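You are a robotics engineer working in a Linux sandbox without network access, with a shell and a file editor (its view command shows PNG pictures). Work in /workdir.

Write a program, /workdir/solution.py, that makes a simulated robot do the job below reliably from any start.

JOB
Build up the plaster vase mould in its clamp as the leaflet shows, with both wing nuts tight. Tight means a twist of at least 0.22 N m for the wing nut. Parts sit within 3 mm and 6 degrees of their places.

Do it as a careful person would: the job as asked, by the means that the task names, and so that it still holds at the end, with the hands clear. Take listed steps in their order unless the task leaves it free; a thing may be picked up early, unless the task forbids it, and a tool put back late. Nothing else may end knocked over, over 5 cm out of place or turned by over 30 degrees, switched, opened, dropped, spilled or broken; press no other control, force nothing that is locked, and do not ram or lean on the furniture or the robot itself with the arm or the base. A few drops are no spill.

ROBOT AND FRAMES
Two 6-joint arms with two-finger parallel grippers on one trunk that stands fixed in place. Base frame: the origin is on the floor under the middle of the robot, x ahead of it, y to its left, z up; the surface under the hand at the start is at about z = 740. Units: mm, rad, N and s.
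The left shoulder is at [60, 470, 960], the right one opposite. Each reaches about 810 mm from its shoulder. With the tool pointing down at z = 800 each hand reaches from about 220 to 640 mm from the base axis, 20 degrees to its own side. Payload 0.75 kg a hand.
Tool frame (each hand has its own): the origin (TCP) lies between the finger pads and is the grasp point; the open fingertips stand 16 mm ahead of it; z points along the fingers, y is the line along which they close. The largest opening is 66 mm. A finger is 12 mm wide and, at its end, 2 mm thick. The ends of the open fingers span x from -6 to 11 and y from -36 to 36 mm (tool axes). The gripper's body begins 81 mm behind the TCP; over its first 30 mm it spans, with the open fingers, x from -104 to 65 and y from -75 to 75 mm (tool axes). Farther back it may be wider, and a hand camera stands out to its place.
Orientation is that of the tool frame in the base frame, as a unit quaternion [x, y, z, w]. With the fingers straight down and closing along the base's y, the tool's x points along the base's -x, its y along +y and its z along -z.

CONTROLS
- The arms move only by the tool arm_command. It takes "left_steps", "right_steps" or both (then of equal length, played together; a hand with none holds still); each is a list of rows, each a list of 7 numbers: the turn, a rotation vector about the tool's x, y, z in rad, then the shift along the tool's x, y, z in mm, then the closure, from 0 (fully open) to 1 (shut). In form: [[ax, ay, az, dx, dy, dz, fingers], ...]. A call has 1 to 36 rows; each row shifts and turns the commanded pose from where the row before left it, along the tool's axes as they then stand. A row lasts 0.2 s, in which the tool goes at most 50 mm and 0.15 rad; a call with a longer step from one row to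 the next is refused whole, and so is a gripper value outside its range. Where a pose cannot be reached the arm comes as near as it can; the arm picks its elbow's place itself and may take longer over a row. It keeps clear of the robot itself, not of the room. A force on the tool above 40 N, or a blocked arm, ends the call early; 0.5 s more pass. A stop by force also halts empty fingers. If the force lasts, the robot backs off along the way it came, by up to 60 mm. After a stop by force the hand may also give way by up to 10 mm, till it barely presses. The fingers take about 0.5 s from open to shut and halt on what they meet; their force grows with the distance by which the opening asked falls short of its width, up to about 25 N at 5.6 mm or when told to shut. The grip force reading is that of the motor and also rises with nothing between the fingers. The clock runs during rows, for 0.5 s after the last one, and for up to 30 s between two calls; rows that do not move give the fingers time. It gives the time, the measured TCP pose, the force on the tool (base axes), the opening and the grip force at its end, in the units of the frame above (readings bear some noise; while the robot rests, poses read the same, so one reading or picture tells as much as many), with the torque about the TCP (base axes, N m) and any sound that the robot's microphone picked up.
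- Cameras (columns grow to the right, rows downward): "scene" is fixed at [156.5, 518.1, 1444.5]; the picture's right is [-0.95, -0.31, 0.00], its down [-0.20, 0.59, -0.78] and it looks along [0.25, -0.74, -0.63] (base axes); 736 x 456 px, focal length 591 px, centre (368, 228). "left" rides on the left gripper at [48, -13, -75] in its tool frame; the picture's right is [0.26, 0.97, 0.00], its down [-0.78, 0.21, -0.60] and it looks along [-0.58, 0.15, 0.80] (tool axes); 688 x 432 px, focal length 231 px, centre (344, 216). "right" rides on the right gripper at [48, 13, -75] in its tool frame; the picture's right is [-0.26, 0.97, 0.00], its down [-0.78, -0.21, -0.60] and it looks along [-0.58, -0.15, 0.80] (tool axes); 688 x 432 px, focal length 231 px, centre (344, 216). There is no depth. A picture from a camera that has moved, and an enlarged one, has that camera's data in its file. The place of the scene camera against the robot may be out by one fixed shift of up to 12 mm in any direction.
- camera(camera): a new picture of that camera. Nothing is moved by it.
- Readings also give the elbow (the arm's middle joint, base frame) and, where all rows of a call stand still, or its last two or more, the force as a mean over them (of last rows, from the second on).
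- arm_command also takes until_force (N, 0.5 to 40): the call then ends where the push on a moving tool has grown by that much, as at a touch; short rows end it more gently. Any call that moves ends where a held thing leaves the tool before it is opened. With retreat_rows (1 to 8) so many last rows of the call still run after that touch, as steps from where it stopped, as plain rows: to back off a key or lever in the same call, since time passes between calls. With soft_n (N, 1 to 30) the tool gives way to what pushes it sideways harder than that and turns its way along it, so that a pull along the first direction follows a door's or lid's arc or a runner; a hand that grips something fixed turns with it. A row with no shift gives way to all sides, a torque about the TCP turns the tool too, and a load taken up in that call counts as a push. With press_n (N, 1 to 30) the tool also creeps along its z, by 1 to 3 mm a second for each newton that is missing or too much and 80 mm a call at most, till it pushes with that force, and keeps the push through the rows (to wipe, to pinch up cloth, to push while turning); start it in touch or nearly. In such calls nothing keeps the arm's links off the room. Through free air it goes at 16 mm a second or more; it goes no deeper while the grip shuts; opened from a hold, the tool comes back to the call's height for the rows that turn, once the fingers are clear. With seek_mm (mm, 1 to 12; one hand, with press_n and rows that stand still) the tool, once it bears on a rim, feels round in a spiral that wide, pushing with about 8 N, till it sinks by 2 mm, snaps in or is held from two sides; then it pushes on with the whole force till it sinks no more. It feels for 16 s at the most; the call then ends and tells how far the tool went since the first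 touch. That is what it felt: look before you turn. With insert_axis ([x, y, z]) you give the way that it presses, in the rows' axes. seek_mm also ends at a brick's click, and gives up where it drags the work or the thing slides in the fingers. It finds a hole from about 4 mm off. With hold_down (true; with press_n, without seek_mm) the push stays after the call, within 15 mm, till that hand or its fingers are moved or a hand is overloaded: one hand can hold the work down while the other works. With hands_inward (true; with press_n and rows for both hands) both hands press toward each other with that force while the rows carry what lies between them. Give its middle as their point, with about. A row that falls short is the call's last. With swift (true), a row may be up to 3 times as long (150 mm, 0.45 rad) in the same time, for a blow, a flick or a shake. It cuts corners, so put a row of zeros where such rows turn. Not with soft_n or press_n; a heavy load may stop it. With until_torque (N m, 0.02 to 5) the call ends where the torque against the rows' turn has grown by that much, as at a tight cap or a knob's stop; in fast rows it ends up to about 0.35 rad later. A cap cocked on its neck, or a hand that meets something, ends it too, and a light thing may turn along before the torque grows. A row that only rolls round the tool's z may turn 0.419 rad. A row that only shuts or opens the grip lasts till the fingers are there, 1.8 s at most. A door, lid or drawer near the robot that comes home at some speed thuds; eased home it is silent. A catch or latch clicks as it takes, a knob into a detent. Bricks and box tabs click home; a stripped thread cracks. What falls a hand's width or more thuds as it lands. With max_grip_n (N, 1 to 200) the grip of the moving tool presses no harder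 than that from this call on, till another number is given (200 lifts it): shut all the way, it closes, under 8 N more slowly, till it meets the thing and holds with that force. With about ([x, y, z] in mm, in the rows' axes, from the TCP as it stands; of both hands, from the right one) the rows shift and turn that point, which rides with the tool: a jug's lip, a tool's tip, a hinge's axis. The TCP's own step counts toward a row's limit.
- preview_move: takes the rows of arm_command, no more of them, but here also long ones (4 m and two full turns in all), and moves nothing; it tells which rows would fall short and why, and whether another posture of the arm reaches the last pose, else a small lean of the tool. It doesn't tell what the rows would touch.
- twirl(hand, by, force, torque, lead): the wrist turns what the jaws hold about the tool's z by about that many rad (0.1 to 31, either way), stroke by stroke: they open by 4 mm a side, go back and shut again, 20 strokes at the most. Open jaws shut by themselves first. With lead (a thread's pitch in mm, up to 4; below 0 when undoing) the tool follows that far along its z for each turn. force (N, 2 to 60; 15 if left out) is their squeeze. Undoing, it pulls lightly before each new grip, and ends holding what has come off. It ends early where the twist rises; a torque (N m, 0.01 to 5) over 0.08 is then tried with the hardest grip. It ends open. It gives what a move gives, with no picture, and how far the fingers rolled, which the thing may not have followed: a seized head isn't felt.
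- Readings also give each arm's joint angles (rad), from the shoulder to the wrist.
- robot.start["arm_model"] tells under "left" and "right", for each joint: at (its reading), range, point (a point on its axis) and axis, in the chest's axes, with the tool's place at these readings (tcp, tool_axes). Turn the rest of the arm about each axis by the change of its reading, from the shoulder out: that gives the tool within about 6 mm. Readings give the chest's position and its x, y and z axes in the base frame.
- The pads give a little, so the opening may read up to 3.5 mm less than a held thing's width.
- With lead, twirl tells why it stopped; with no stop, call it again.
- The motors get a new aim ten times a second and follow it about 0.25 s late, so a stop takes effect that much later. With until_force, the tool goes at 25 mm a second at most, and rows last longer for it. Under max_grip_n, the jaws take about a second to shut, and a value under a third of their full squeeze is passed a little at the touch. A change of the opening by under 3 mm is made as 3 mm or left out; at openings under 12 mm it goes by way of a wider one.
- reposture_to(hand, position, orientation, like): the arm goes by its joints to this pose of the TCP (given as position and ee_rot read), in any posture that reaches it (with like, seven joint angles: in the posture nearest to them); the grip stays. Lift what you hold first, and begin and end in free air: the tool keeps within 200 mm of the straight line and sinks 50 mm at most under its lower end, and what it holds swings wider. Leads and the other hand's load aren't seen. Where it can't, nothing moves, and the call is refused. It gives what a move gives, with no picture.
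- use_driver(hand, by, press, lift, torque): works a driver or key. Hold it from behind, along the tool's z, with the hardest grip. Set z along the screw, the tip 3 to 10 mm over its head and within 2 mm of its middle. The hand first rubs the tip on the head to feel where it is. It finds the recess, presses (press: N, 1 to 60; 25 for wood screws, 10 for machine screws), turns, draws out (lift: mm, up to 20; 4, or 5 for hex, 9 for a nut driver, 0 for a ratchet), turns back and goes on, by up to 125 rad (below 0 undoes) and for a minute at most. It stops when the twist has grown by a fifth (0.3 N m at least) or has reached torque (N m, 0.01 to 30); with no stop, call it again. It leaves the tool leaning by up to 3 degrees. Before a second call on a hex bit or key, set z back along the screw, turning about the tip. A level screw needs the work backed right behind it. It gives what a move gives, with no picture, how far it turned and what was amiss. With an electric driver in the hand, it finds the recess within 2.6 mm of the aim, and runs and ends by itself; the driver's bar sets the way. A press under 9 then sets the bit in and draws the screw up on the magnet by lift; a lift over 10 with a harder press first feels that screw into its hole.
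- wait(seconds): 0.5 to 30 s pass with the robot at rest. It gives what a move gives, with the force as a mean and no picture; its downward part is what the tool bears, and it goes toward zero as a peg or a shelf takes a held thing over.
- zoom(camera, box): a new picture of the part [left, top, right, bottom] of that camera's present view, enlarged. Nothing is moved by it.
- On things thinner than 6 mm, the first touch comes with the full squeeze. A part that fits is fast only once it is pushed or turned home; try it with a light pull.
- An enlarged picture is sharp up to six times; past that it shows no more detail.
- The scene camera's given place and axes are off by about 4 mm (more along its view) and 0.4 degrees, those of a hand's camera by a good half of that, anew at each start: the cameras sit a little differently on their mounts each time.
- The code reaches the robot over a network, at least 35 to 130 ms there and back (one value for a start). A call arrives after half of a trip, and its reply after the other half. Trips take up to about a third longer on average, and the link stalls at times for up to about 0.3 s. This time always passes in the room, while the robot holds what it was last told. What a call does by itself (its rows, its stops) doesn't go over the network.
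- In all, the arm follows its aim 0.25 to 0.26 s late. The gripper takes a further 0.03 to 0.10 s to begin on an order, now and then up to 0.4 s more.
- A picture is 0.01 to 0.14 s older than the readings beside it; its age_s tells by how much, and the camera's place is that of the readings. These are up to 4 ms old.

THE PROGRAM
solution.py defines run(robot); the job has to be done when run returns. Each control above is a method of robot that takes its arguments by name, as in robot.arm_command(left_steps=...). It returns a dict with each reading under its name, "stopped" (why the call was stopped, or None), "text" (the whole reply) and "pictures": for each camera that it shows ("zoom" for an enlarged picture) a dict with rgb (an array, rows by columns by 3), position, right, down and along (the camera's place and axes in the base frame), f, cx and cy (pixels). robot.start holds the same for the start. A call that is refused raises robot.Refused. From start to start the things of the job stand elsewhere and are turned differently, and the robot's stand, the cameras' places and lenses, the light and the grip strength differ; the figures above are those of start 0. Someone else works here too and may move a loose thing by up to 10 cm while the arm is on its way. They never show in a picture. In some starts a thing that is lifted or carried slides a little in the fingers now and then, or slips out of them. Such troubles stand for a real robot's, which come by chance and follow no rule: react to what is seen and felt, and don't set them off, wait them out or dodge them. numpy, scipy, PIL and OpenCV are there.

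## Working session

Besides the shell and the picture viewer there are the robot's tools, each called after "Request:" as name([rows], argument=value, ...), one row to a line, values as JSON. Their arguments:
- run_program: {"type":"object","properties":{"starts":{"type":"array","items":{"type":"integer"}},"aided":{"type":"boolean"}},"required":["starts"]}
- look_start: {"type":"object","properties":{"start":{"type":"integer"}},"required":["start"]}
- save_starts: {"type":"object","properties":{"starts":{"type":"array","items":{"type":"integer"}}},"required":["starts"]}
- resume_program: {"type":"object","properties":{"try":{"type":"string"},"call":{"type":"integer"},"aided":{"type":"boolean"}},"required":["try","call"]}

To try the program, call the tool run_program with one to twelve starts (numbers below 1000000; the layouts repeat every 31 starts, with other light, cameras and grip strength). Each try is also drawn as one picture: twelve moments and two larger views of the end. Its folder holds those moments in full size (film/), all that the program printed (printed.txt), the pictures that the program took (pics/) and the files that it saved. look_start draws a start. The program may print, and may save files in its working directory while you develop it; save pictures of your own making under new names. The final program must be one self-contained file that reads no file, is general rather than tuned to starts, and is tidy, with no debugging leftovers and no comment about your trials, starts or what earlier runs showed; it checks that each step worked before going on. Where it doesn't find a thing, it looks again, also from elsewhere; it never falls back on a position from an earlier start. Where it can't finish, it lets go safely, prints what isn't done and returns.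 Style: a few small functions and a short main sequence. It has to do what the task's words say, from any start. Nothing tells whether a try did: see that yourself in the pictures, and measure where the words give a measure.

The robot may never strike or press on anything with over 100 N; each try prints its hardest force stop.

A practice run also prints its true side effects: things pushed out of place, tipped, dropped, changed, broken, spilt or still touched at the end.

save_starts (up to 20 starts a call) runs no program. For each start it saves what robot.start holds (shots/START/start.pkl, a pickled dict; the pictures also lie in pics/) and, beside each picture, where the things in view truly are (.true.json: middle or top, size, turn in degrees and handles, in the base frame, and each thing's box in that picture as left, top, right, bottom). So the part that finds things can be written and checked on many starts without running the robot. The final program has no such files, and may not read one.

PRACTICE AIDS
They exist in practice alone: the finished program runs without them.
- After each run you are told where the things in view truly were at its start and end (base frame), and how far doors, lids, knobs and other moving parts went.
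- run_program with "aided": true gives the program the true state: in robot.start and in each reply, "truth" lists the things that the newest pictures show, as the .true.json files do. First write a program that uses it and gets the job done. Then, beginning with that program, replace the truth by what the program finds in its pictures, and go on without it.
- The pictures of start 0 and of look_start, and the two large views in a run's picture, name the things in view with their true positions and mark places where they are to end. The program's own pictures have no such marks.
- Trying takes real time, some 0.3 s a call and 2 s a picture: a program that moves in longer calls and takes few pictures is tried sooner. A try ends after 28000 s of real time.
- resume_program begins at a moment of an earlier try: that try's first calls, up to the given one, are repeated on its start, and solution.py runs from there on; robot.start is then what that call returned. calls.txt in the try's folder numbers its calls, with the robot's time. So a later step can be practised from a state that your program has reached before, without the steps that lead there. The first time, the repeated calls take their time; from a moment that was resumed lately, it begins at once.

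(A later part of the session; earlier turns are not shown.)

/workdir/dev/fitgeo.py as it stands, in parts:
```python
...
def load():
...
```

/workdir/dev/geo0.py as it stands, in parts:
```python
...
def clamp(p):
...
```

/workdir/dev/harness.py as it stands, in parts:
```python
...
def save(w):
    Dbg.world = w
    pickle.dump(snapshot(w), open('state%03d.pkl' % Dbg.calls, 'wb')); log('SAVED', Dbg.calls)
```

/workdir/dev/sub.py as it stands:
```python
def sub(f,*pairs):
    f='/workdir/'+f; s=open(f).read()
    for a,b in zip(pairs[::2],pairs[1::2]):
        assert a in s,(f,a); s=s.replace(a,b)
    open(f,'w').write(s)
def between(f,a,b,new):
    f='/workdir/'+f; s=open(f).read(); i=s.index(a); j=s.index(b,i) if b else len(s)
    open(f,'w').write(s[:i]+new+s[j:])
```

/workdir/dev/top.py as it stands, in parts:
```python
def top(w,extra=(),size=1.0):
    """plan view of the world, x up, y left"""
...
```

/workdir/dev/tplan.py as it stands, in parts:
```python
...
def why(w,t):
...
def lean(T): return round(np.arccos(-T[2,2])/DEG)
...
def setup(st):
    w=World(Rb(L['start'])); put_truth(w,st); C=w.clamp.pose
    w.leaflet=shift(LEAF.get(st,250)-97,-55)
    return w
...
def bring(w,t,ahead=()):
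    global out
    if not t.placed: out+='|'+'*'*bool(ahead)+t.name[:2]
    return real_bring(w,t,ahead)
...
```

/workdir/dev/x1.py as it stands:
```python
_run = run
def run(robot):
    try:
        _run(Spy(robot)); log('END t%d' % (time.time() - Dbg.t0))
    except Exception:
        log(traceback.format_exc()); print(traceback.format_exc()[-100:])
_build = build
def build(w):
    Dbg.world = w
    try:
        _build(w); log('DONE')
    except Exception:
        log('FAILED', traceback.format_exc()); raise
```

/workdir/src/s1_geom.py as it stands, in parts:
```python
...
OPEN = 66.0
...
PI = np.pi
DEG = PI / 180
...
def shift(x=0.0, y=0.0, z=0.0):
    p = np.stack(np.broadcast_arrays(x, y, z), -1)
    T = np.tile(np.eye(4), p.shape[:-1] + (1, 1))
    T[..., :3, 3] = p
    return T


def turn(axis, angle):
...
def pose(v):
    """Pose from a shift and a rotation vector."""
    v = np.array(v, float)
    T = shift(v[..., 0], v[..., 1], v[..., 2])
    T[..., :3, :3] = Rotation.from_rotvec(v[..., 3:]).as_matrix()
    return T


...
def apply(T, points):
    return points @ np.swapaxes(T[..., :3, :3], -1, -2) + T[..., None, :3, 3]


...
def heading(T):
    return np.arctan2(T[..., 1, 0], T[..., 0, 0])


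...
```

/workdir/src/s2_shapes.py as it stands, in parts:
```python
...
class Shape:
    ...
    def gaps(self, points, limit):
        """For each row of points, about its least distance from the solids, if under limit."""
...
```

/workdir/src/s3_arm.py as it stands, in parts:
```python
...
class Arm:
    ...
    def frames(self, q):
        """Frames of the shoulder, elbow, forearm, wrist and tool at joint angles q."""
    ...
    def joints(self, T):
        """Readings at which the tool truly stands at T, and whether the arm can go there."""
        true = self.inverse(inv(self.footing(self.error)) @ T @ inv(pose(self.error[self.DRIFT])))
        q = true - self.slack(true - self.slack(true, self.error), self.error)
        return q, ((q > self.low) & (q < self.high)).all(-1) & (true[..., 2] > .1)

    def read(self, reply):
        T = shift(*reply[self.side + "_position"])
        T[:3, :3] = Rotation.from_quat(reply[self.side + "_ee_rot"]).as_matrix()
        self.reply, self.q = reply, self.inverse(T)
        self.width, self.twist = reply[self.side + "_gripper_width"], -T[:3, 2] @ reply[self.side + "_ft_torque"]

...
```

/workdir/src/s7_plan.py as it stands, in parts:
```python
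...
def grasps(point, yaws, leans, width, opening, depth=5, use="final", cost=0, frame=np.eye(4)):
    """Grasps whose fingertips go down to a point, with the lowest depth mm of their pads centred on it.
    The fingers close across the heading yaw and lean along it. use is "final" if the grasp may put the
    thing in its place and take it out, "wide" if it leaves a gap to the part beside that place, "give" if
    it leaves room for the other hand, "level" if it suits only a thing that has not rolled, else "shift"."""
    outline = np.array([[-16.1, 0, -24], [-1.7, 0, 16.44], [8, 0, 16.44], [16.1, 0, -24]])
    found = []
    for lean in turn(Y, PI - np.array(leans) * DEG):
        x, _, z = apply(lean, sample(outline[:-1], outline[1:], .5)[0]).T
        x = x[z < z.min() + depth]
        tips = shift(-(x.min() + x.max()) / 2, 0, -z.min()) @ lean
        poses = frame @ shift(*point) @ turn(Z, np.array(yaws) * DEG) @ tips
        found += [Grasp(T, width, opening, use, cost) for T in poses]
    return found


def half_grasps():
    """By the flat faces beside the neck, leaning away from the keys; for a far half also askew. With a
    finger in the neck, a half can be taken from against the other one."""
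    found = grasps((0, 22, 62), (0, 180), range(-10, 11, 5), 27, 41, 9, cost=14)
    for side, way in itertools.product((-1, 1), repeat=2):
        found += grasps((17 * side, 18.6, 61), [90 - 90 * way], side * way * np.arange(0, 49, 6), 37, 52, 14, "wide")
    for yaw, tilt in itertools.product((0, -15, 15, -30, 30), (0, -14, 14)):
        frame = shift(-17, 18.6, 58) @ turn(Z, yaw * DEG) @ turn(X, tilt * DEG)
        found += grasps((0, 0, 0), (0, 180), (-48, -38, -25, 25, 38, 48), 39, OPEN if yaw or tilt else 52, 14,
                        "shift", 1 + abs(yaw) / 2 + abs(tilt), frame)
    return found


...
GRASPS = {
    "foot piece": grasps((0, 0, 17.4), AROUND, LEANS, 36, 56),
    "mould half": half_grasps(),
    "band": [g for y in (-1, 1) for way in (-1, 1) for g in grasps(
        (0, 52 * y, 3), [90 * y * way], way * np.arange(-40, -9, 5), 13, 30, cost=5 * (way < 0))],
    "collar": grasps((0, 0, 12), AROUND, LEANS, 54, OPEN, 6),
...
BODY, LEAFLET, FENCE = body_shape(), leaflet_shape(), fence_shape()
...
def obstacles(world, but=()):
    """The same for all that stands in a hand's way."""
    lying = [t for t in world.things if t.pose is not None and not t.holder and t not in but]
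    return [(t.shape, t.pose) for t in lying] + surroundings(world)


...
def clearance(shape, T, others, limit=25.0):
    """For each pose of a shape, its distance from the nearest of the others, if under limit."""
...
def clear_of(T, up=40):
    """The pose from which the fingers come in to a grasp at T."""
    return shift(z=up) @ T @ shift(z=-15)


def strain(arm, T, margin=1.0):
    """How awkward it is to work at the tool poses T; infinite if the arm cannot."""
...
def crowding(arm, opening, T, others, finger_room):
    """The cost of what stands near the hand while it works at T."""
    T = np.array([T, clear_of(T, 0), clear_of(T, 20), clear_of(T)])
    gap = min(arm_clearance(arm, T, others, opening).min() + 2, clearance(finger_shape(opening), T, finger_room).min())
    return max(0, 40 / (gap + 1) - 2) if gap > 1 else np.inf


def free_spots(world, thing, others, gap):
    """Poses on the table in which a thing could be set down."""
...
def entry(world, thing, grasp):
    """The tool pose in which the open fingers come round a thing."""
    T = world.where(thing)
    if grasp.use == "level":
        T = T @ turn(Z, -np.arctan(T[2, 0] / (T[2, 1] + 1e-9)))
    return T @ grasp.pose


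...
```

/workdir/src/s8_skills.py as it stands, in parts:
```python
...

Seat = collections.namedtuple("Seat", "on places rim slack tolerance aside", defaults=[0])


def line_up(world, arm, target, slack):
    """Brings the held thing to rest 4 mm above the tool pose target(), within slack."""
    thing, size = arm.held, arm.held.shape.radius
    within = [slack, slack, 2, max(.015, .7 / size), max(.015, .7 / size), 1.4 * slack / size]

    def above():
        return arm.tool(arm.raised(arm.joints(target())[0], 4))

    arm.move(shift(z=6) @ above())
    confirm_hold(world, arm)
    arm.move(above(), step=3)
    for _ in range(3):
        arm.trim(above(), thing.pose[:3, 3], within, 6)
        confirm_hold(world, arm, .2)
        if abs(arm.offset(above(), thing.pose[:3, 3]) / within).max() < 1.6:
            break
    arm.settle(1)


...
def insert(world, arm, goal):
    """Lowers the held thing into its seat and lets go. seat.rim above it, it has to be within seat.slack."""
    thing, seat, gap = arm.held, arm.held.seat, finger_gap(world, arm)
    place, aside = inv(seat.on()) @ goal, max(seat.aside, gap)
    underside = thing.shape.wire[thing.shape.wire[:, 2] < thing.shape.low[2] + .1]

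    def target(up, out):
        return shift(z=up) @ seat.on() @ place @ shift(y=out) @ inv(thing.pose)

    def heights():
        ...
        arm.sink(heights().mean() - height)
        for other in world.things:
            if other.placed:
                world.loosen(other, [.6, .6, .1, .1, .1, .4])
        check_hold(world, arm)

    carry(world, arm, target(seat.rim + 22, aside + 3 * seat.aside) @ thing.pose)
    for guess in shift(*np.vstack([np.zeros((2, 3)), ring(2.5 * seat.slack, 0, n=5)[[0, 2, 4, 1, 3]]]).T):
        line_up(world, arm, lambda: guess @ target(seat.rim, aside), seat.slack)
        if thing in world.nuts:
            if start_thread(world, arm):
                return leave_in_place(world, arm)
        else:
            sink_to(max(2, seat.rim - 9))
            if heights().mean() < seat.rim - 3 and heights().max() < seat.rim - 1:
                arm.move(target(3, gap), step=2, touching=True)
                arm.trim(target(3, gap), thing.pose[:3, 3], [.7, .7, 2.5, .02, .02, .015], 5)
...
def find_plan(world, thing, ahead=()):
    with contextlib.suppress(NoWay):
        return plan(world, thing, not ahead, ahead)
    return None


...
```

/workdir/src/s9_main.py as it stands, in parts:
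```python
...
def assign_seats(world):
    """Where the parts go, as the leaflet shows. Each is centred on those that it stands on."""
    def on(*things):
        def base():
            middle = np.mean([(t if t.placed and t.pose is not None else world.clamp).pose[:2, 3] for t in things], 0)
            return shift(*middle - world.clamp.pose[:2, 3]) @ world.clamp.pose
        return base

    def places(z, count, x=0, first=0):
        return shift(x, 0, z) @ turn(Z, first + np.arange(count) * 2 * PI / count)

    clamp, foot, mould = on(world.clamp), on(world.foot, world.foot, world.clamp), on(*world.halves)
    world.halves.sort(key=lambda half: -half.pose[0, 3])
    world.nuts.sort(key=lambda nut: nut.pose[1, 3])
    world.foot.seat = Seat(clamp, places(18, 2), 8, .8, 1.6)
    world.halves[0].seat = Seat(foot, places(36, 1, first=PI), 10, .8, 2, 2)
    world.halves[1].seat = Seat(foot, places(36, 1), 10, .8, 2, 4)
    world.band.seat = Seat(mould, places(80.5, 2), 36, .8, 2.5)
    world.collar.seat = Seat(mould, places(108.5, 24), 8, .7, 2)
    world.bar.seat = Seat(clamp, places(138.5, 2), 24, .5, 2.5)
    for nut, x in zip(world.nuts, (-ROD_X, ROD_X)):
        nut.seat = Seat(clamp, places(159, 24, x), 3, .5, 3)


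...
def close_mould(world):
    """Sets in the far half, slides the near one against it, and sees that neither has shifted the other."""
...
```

View /workdir/runs/030_start10/film.png

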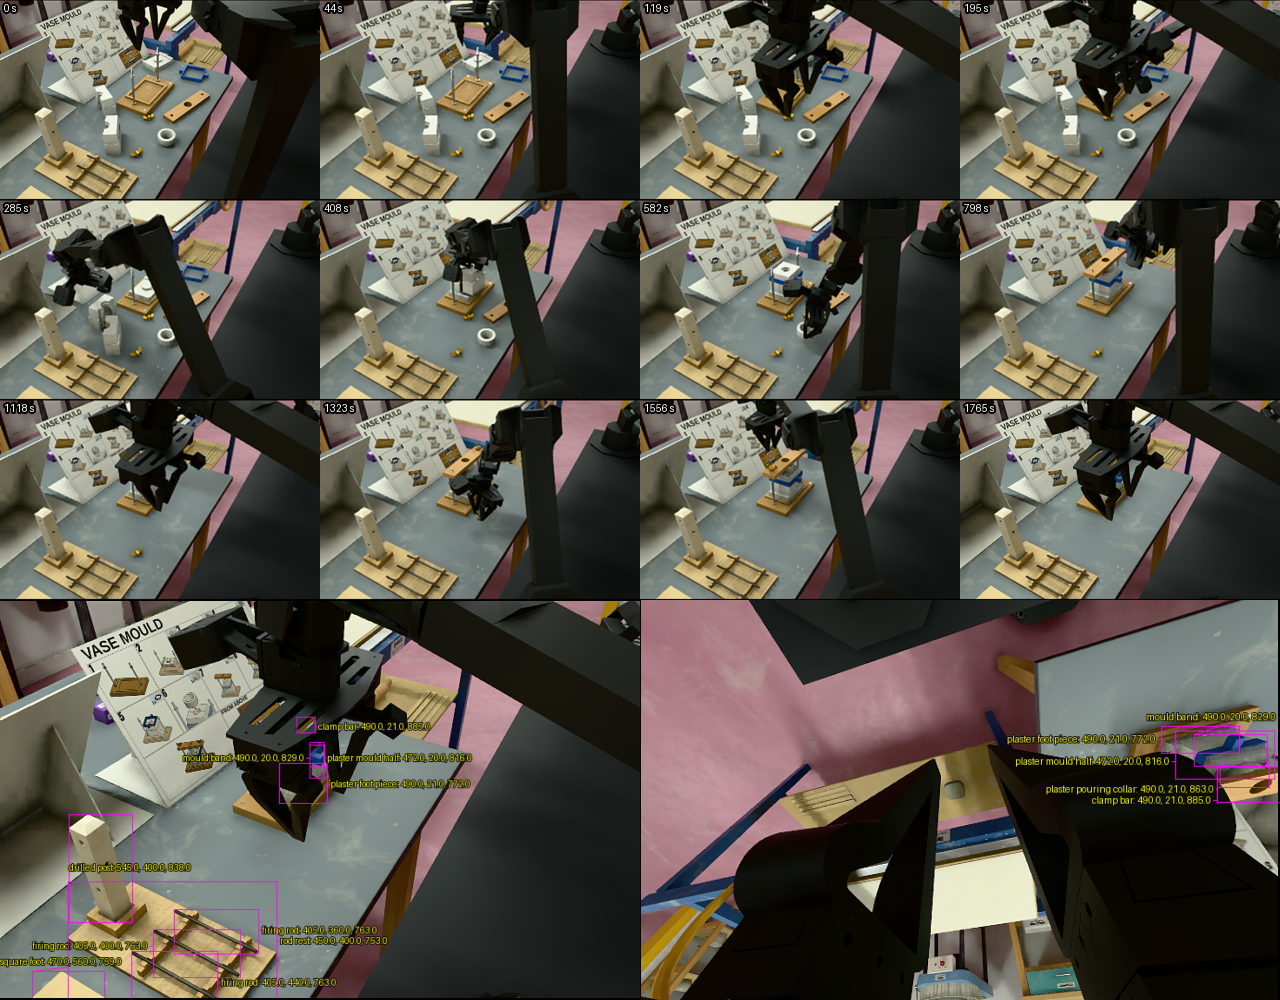

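```bash
cd /workdir && cat dev/top.py; cat dev/truth.py; export OMP_NUM_THREADS=1 OPENBLAS_NUM_THREADS=1; cat > /tmp/a.py <<'E'
import sys; sys.argv=['x']
exec(open('/workdir/dev/tplan.py').read().split("if __name__")[0])
w=setup(17)
print(w.clamp.pose[:3,3])
for t in w.things: print(t.name,t.pose[:3,3],heading(t.pose)/DEG)
for h in w.halves: print(why(w,h))
E
python3 /tmp/a.py
```

```text
def top(w,extra=(),size=1.0):
    """plan view of the world, x up, y left"""
    c=w.clamp.pose[:2,3]; im=np.full((int(520*size),int(760*size),3),255,np.uint8)
    px=lambda P:np.c_[(c[1]+400-P[:,1]),(c[0]+250-P[:,0])]*size
    col={'wood':(200,150,80),'plaster':(170,170,170),'blue':(40,60,220),'brass':(220,190,0),None:(255,200,200)}
    for s,T in obstacles(w)[::-1]:
        for k in s.corners:
            P=apply(T,k); cv2.fillConvexPoly(im,cv2.convexHull(np.int32(px(P))),col[s.colour]); cv2.polylines(im,[cv2.convexHull(np.int32(px(P)))],True,(90,90,90))
    for s,T in extra:
        for k in s.corners: cv2.polylines(im,[cv2.convexHull(np.int32(px(apply(T,k))))],True,(255,0,0))
    for a in w.arms:
        for r in (600,700): cv2.circle(im,tuple(map(int,px(a.base[None,:3,3])[0])),int(r*size),(0,170,0))
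    return im
def state(run,call):
    w=World(Rb(START)); restore(w,pickle.load(open(f'/workdir/runs/{run}/state{call:03d}.pkl','rb'))); return w
NAMES={'plaster foot piece':'foot piece','plaster mould half':'mould half','mould band':'band','plaster pouring collar':'collar','clamp bar':'bar','wing nut':'wing nut'}
def true_pose(t):
    x,y,z=t['centre']; T=shift(x,y,740)@turn(Z,t['yaw']*DEG)
    if t['name']=='plaster mould half': T=T@shift(0,-18,0)
    if t['name']=='wing nut': T=T@shift(0,10.5,8.45)@turn(X,PI/2)
    return T
def true_layout(st):
    c,T=pickle.load(open('/workdir/dev/lay.pkl','rb'))[st%31]
    return [('clamp',shift(*c,740)@turn(Z,PI/2))]+[(NAMES[t['name']],true_pose(t)) for t in T if t['name'] in NAMES]
def put_truth(w,st,spread=(.4,.4,.1,.05,.05,.4)):
    L=true_layout(st)
    for t in w.things:
        k=[i for i,(n,_) in enumerate(L) if n==t.name]
        if k: w.put(t,L.pop(k[0])[1],spread)
        else: print('missing',st,t.name)
def pose_error(name,T,st):
    best=None
    for n,U in true_layout(st):
        if n!=name: continue
        d=(T[:3,3]-U[:3,3]); y=wrap(heading(T)-heading(U),{'mould half':2*PI,'wing nut':2*PI,'collar':1e-6}.get(name,PI))
        if best is None or norm(d)<best[0]: best=(norm(d),y/DEG)
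    return best
[ 540. -130.  740.]
clamp [ 540. -130.  740.] 90.0
bar [ 383. -100.  740.] 68.0
band [ 476. -299.  740.] -97.0
foot piece [ 627. -331.  740.] -51.0
mould half [650.1 121.9 740. ] -96.0
mould half [513.8 118.7 740. ] -73.0
collar [430. 131. 740.] -170.0
wing nut [411.4  50.1 748.5] -84.0
wing nut [ 373.3 -252.5  748.5] -52.0
[('r', 0, -99, ''), ('l', 4, 23.1, 'body-mould half', 40, 2.2)]
[('r', 0, -99, ''), ('l', 96, 25.0, 'fing-band', 10, 0.2)]
```

```bash
cd /workdir && export OMP_NUM_THREADS=1 OPENBLAS_NUM_THREADS=1; cat > /tmp/a.py <<'E'
import sys; sys.argv=['x']
exec(open('/workdir/dev/tplan.py').read().split("if __name__")[0])
exec(open('/workdir/dev/top.py').read())
w=setup(17); out=''
assign_seats(w); bring(w,w.foot); print([bool(find_plan(w,h)) for h in w.halves])
try: close_mould(w)
except Trouble as e: print(e)
print(out)
for h in w.halves: print(h.pose[:3,3],heading(h.pose)/DEG,h.placed)
h=w.halves[1]
now, loose = obstacles(w, [h]), obstacles(w, [h, *(t for t in w.things if t.placed)])
P=(h.seat.on()@h.seat.places)[0]
for arm in w.arms:
    for g in GRASPS[h.name]:
        if g.use in('wide','final'):
            c=strain(arm,(P@g.pose)[None])[0]
            if c<np.inf: print(arm.side,g.use,lean(P@g.pose),g.pose[:3,3],c,crowding(arm,g.opening,P@g.pose,now,loose))
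print(why(w,h))
Image.fromarray(top(w)).save('pics/m.png')
E
python3 /tmp/a.py
```

```text
[False, True]
found no way to move the mould half
|fo r7/7|mo l18F/18T r25S8/25T r24F/24|mo !found no way
[ 540. -130.  776.] -90.00000000000001 True
[650.1 121.9 740. ] -96.0 False
right final 10 [-3.5 22.  78.4] 0.17421910755492448 0
right final 5 [-3.  22.  78.5] 0.4162058732901249 0
right final 0 [ 2.5 22.  78.4] 1.709448685364155 0
right final 0 [-2.5 22.  78.4] 1.3111312995337139 0
right final 5 [ 2.  22.  79.1] 0.5912861571348491 0.6442423548655101
right final 10 [ 1.3 22.  79.5] 0.22122478184609187 2.5411898593108857
right wide 0 [-19.   18.6  77.4] 0.6342229654255513 0
right wide 0 [-15.   18.6  77.4] 0.8187400077888162 0
right wide 6 [14.8 18.6 77.5] 1.2991389113485412 0
right wide 12 [14.8 18.6 77.4] 0.4349077409974457 0
right wide 18 [14.3 18.6 77.1] 0.3980697652529741 0.24096328462010774
right wide 24 [14.1 18.6 76.6] 0.6916363388591931 1.48386690171687
right wide 30 [14.4 18.6 76. ] 1.0717967697244895 8.170417989854947
right wide 36 [15.  18.6 75.2] 1.5278640450004195 inf
right wide 42 [16.6 18.6 74.2] 2.057939920506578 inf
right wide 48 [19.7 18.6 73.2] 2.6905885252701025 inf
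right wide 6 [19.  18.6 78.2] 1.6346371492465879 0
right wide 12 [18.8 18.6 78.7] 0.554602512335862 0.2885468869897938
right wide 18 [18.6 18.6 79. ] 0.41602190373566367 1.9411204986920545
right wide 24 [18.1 18.6 79.2] 0.691636338859194 inf
right wide 30 [17.6 18.6 79.1] 1.0717967697244903 inf
right wide 36 [17.6 18.6 78.9] 1.5278640450004213 inf
right wide 42 [17.8 18.6 78.4] 2.0573920061427207 inf
right wide 48 [18.7 18.6 77.8] 2.6882152070355603 inf
[('r', 0, -99, ''), ('l', 4, 25.0, 'fing-band', 50, 3.5)]
```

View /workdir/pics/m.png

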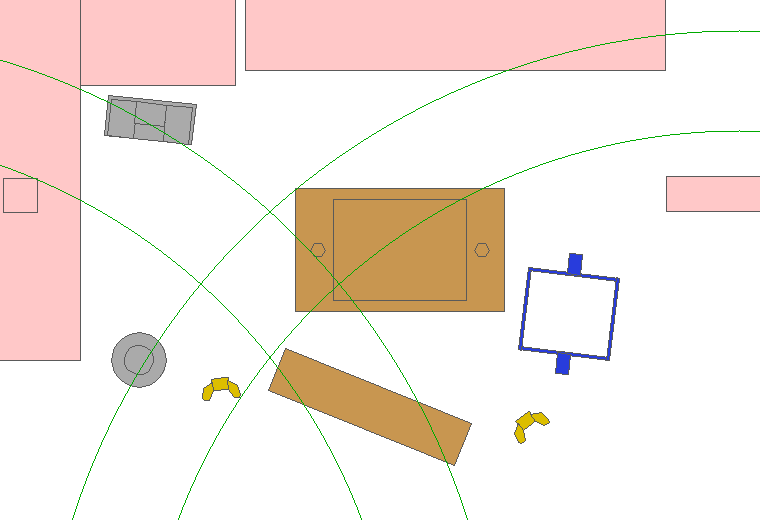

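```bash
cd /workdir && export OMP_NUM_THREADS=1 OPENBLAS_NUM_THREADS=1; cat > /tmp/a.py <<'E'
import sys; sys.argv=['x']
exec(open('/workdir/dev/tplan.py').read().split("if __name__")[0])
w=setup(17); out=''
assign_seats(w); bring(w,w.foot)
h=w.halves[0]; arm=w.arms[1]; now=obstacles(w,[h])
spots=free_spots(w,h,now,20.)
print(len(spots))
for g in GRASPS[h.name]:
    E=entry(w,h,g); c=strain(arm,E[None])[0]
    if c<np.inf:
        cs=strain(arm,spots@g.pose)
        print(g.use,g.cost,lean(E),c,arm.joints(E)[0],crowding(arm,g.opening,E,now,now),np.isfinite(cs).sum())
        ok=np.flatnonzero(np.isfinite(cs)); cr=[crowding(arm,g.opening,spots[k]@g.pose,now,now) for k in ok]
        print([ (tuple(spots[k][:2,3].round()),round(heading(spots[k])/DEG),round(x,1)) for k,x in zip(ok,cr) if x<np.inf][:40])
E
python3 /tmp/a.py | sed 's/np.float64//g'
```

```text
23
shift 30.0 50 3.4799958557799324 [-0.4  1.2  0.8 -0.9  0.5 -1.6] inf 2
[]
shift 30.0 40 2.1917000957310333 [-0.4  1.2  0.7 -0.5  0.6 -2. ] inf 5
[(((611.0), (55.0)), -60, (3.8))]
shift 30.0 40 2.223781176610019 [-0.4  1.2  0.7 -0.5  0.7  1.1] inf 5
[(((611.0), (55.0)), -90, (9.2))]
shift 30.0 50 3.462584967814419 [-0.4  1.2  0.8 -0.9  0.5  1.5] inf 2
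[]
```

```bash
cd /workdir && export OMP_NUM_THREADS=1 OPENBLAS_NUM_THREADS=1; cat > /tmp/a.py <<'E'
import sys; sys.argv=['x']
exec(open('/workdir/dev/tplan.py').read().split("if __name__")[0])
w=setup(17); out=''
assign_seats(w); bring(w,w.foot)
h=w.halves[0]; arm=w.arms[1]; now=obstacles(w,[h])
R=[]
for x in (-17,17):
  for yaw,tilt in itertools.product(range(-40,41,10),range(-28,29,7)):
    frame = shift(x, 18.6, 58) @ turn(Z, yaw * DEG) @ turn(X, tilt * DEG)
    leans=range(-48,49,8)
    G=grasps((0, 0, 0), (0, 180), leans, 39, OPEN, 14,"shift", 1 + abs(yaw) / 2 + abs(tilt), frame)
    E=h.pose@np.array([g.pose for g in G]); c=strain(arm,E)
    for k in np.flatnonzero(np.isfinite(c)):
        U=E[k]; U=np.array([U, clear_of(U,0),clear_of(U,20),clear_of(U)])
        _, elbow, wrist, _, read = arm.frames(arm.joints(U)[0]); forearm = np.linspace(elbow[:, :3, 3], wrist[:, :3, 3], 16, axis=1)
        fa=min((s.gaps(apply(inv(V), forearm), 75) - 50).min() for s,V in now); bo=clearance(BODY,U,now).min()
        R.append((G[k].cost,x,yaw,tilt,leans[k//2],k%2,round(c[k],1),round(fa,1),round(bo,1)))
for r in sorted(R):
    if r[0]<38: print(*r)
print([t for t in pickle.load(open('/workdir/dev/lay.pkl','rb'))[17][1] if t['name'] not in NAMES])
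E
python3 /tmp/a.py | sed 's/np.float64//g'
```

```text
21.0 -17 40 0 -48 1 3.0 -35.2 -39.6
21.0 -17 40 0 -40 1 3.4 -14.4 -38.2
21.0 -17 40 0 40 0 3.6 -10.4 -34.4
21.0 -17 40 0 48 0 2.9 -30.5 -39.5
21.0 17 40 0 -48 1 4.4 -35.2 -29.2
21.0 17 40 0 48 0 3.9 -30.5 -26.4
23.0 -17 30 7 -48 1 3.2 -36.3 -39.7
23.0 -17 30 7 -40 1 3.5 -15.7 -39.2
23.0 -17 30 7 40 0 3.6 -11.7 -35.4
23.0 -17 30 7 48 0 3.0 -31.7 -38.4
23.0 17 30 7 48 0 4.7 -31.7 -29.9
25.0 -17 20 14 -48 1 3.9 -39.5 -39.2
25.0 -17 20 14 -40 1 3.4 -19.4 -44.3
25.0 -17 20 14 -32 1 5.3 -2.4 -24.6
25.0 -17 20 14 40 0 3.3 -15.5 -40.8
25.0 -17 20 14 48 0 3.5 -35.0 -37.7
27.0 -17 10 21 -40 1 3.5 -25.5 -42.1
27.0 -17 10 21 -32 1 3.2 -9.2 -32.1
27.0 -17 10 21 -24 1 4.7 3.9 -20.2
27.0 -17 10 21 24 0 5.2 6.3 -14.5
27.0 -17 10 21 32 0 3.2 -6.0 -27.7
27.0 -17 10 21 40 0 3.3 -21.8 -43.8
27.0 -17 10 21 48 0 4.6 -37.6 -43.9
28.0 -17 40 -7 -48 1 4.4 -36.3 -36.8
28.0 -17 40 -7 48 0 4.0 -31.7 -36.8
28.0 -17 40 7 -48 1 3.9 -36.3 -38.3
28.0 -17 40 7 -40 1 2.2 -15.7 -24.8
28.0 -17 40 7 -32 1 4.2 1.7 -17.1
28.0 -17 40 7 32 0 5.2 5.0 -11.2
28.0 -17 40 7 40 0 2.3 -11.7 -23.7
28.0 -17 40 7 48 0 3.8 -31.7 -38.3
28.0 17 40 7 -48 1 4.1 -30.9 -28.5
28.0 17 40 7 -40 1 3.7 -15.7 -16.5
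28.0 17 40 7 40 0 3.8 -11.7 -3.3
28.0 17 40 7 48 0 3.9 -31.4 -25.7
29.0 -17 0 28 -40 1 4.2 -33.9 -41.5
29.0 -17 0 28 -32 1 2.6 -18.5 -43.6
29.0 -17 0 28 -24 1 2.2 -6.1 -22.6
29.0 -17 0 28 -16 1 2.4 2.8 -15.8
29.0 -17 0 28 -8 1 4.4 8.2 -23.3
29.0 -17 0 28 8 0 5.1 10.0 1.1
29.0 -17 0 28 16 0 2.5 4.3 -13.8
29.0 -17 0 28 24 0 2.2 -3.9 -17.9
29.0 -17 0 28 32 0 2.5 -15.5 -40.2
29.0 -17 0 28 40 0 3.7 -30.4 -37.7
29.0 17 0 28 -24 1 5.1 -6.1 -16.5
29.0 17 0 28 24 0 5.1 -3.9 3.5
29.0 17 0 28 32 0 4.8 -15.5 -16.5
30.0 -17 30 14 -48 1 3.5 -39.5 -32.8
30.0 -17 30 14 -40 1 2.3 -19.4 -32.7
30.0 -17 30 14 -32 1 2.6 -2.4 -18.5
30.0 -17 30 14 32 0 2.9 0.8 -12.5
30.0 -17 30 14 40 0 2.3 -15.5 -28.9
30.0 -17 30 14 48 0 3.5 -35.0 -32.8
30.0 17 30 14 -48 1 3.9 -38.8 -33.1
30.0 17 30 14 -40 1 3.3 -19.4 -10.6
30.0 17 30 14 40 0 3.3 -15.5 -9.5
30.0 17 30 14 48 0 3.7 -35.0 -30.3
32.0 -17 20 21 -48 1 3.3 -44.9 -37.7
32.0 -17 20 21 -40 1 2.5 -25.5 -32.0
32.0 -17 20 21 -32 1 2.0 -9.2 -22.3
32.0 -17 20 21 -24 1 3.0 3.9 -16.3
32.0 -17 20 21 24 0 3.5 6.3 -6.2
32.0 -17 20 21 32 0 2.1 -6.0 -18.0
32.0 -17 20 21 40 0 2.5 -21.8 -30.0
32.0 -17 20 21 48 0 3.3 -40.5 -37.7
32.0 17 20 21 -48 1 4.0 -44.9 -40.8
32.0 17 20 21 -40 1 3.1 -25.5 -18.2
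32.0 17 20 21 -32 1 3.8 -9.1 -14.7
32.0 17 20 21 32 0 4.1 -5.9 10.5
32.0 17 20 21 40 0 3.0 -21.8 -14.4
32.0 17 20 21 48 0 3.6 -40.5 -40.8
34.0 -17 -10 28 -24 1 4.8 -6.1 -33.6
34.0 -17 -10 28 -16 1 3.7 2.8 -15.2
34.0 -17 -10 28 -8 1 4.3 8.2 -9.3
34.0 -17 -10 28 8 0 4.5 8.9 -7.4
34.0 -17 -10 28 16 0 3.6 4.3 -13.2
34.0 -17 -10 28 24 0 4.4 -3.9 -32.7
34.0 -17 10 28 -40 1 2.8 -33.9 -34.9
34.0 -17 10 28 -32 1 2.3 -18.5 -31.1
34.0 -17 10 28 -24 1 1.8 -6.1 -25.5
34.0 -17 10 28 -16 1 2.2 2.8 -19.5
34.0 -17 10 28 16 0 2.5 4.3 -1.2
34.0 -17 10 28 24 0 1.9 -3.9 -14.2
34.0 -17 10 28 32 0 2.3 -15.5 -31.1
34.0 -17 10 28 40 0 2.8 -30.4 -32.8
34.0 17 10 28 -40 1 3.2 -33.9 -34.3
34.0 17 10 28 -32 1 2.7 -18.5 -20.0
34.0 17 10 28 -24 1 3.1 -1.3 -23.8
34.0 17 10 28 24 0 3.4 0.7 13.3
34.0 17 10 28 32 0 2.7 -15.5 -3.8
34.0 17 10 28 40 0 3.1 -30.4 -30.5
35.0 -17 40 14 -48 1 6.0 -31.7 -35.4
35.0 -17 40 14 -40 1 3.1 -19.4 -24.6
35.0 -17 40 14 -32 1 2.1 -2.4 -22.4
35.0 -17 40 14 32 0 2.3 0.8 -9.0
35.0 -17 40 14 40 0 3.0 -15.5 -20.8
35.0 -17 40 14 48 0 6.0 -30.2 -35.4
35.0 17 40 14 -48 1 5.9 -21.1 -16.0
35.0 17 40 14 -40 1 3.0 -13.0 -13.6
35.0 17 40 14 40 0 3.0 -9.4 -0.7
35.0 17 40 14 48 0 5.8 -21.3 -14.2
37.0 -17 30 21 -48 1 5.5 -35.4 -42.3
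37.0 -17 30 21 -40 1 3.8 -25.5 -33.0
37.0 -17 30 21 -32 1 2.0 -9.2 -19.2
37.0 -17 30 21 -24 1 2.8 3.9 -24.5
37.0 -17 30 21 24 0 3.5 6.3 -2.3
37.0 -17 30 21 32 0 2.0 -6.0 -10.8
37.0 -17 30 21 40 0 3.8 -21.8 -29.2
37.0 -17 30 21 48 0 5.5 -33.5 -40.3
37.0 17 30 21 -48 1 5.6 -31.8 -24.5
37.0 17 30 21 -40 1 3.6 -15.3 -14.2
37.0 17 30 21 -32 1 2.9 -1.9 -20.8
37.0 17 30 21 32 0 3.2 1.3 8.1
37.0 17 30 21 40 0 3.5 -14.6 -3.8
37.0 17 30 21 48 0 5.6 -29.9 -24.5
[{'name': 'firing rod', 'centre': [455.0, 210.0, 763.0], 'size': [140.0, 5.0, 5.0], 'yaw': 0.0, 'tilt': 15, 'foot_top_z': [760.0, 766.0], 'box': [658, 95, 688, 144]}, {'name': 'firing rod', 'centre': [455.0, 250.0, 763.0], 'size': [140.0, 5.0, 5.0], 'yaw': 0.0, 'tilt': 15, 'foot_top_z': [760.0, 766.0]}, {'name': 'firing rod', 'centre': [455.0, 290.0, 763.0], 'size': [140.0, 5.0, 5.0], 'yaw': 0.0, 'tilt': 15, 'foot_top_z': [760.0, 766.0]}, {'name': 'drilled post', 'centre': [595.0, 250.0, 838.0], 'size': [30.0, 30.0, 178.0], 'yaw': -90.0, 'tilt': 0, 'foot_top_z': [749.0, 927.0]}, {'name': 'rod rest', 'centre': [500.0, 250.0, 753.0], 'size': [120.0, 260.0, 27.0], 'yaw': -90.0, 'tilt': 0, 'foot_top_z': [740.0, 767.0], 'box': [631, 31, 688, 145]}]
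```

```bash
cd /workdir && python3 - <<'E'
exec(open('dev/sub.py').read())
between('src/s7_plan.py','    for yaw, tilt in itertools.product((0, -15','    return found\n\n\ndef nut_grasps','''    askew = [a for a in itertools.product((0, -15, 15, -30, 30), (0, -13, 13, -26, 26)) if norm(a) < 34]
    for (x, side), way, (yaw, tilt) in itertools.product(((-17, -1), (-17, 1), (17, 1)), (-1, 1), askew):
        frame = shift(x, 18.6, 58) @ turn(Z, yaw * DEG) @ turn(X, tilt * DEG)
        found += grasps((0, 0, 0), [90 - 90 * way], side * way * np.array([22, 30, 39, 48]), 39,
                        OPEN if yaw or tilt else 52, 14, "shift", 1 + abs(yaw) / 2 + abs(tilt), frame)
''')
between('src/s8_skills.py','Seat = collections','def line_up','''Seat = collections.namedtuple("Seat", "on places rim throat slack tolerance aside", defaults=[0])


''')
sub('src/s8_skills.py','''def line_up(world, arm, target, slack):
    """Brings the held thing to rest 4 mm above the tool pose target(), within slack."""
    thing, size = arm.held, arm.held.shape.radius
''','''def line_up(world, arm, target):
    """Brings the held thing to rest just over its seat's rim, so that it will sink through the tool pose target()."""
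    thing, seat, size, slack = arm.held, arm.held.seat, arm.held.shape.radius, arm.held.seat.slack
''','arm.joints(target())[0], 4))','arm.joints(target())[0], seat.rim + 4 - seat.throat))',
'''lets go. seat.rim above it, it has to be within seat.slack."""''','''lets go. It meets the seat at the height seat.rim above
    its place, and at seat.throat it has to be within seat.slack."""''',
'lambda: guess @ target(seat.rim, aside), seat.slack)','lambda: guess @ target(seat.throat, aside))')
sub('src/s9_main.py','places(18, 2), 8, .8','places(18, 2), 8, 6, .8','first=PI), 10, .8','first=PI), 10, 4, .8','places(36, 1), 10, .8','places(36, 1), 10, 4, .8',
'places(80.5, 2), 36, .8','places(80.5, 2), 36, 36, .8','places(108.5, 24), 8, .7','places(108.5, 24), 8, 8, .7','places(138.5, 2), 24, .5','places(138.5, 2), 24, 24, .5','places(159, 24, x), 3, .5','places(159, 24, x), 3, 3, .5')
E
./build.sh dev/harness.py dev/x1.py; export OMP_NUM_THREADS=1 OPENBLAS_NUM_THREADS=1; python3 dev/tplan.py 17 13 & python3 dev/tplan.py 5 6 7 8 9; wait
```

```text
1941 solution.py
5 |*co l14/14T|*wi l35D/35L|fo r7/7|mo l30F/30|mo l0F/0T l24F/24|ba r10/10|co l21/21|ba r16/16|wi l0h/45A r33/12 sr2|wi l7h/7L r0h/45A l37/8 sl8 sr2 91
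6 |*wi r28H/28L|*wi l35D/35L|fo r7/7|mo l0F/0T r30S1/30T r18F/18|mo r0F/0|ba r10/10|co l42/42|ba r16/16|wi l0h/45A r33/12 sr2|wi l0h/45A r33/12T r28/28 sl22 sr2 77
17 |fo r7/7|mo l22S8/22T r22S1/22T r24F/24|mo !found no way FAIL found no way to move the mould half 222
13 |*wi r21h/21L|fo r0/0|mo l39S16/39T l30F/30|mo l18F/18|ba r10/10|co l21/21|ba r16/16|wi r0h/0L l0h/45A r33/12 sr2|wi r0h/45A l37/8 sl8 sr2 35
7 |fo !found no way|*ba l0/0T r21/21T l7/7|mo l0F/0T l18F/18|mo l12F/12|ba r10/10T l10/10|co l14/14|ba l16/16|wi l7h/45A r33/12T r28/28 sr22|wi l50/40T l4/4 sl4 sr22 111
8 |*wi r14h/14L|fo r7/7|mo l36F/36T r30F/30|mo r18F/18|ba r10/10|co r14/14|ba r16/16|wi r42/48T r4/4 sr2|wi r0h/45A l33/12T l28/28 sl22 sr2 92
9 |fo r42/42|mo l18F/18|mo l0F/0|ba r10/10|co l14/14|ba l16/16|wi l21h/45A r34/12 sr8|wi l7h/7L r0h/45A l37/8 sl2 sr8 33
```

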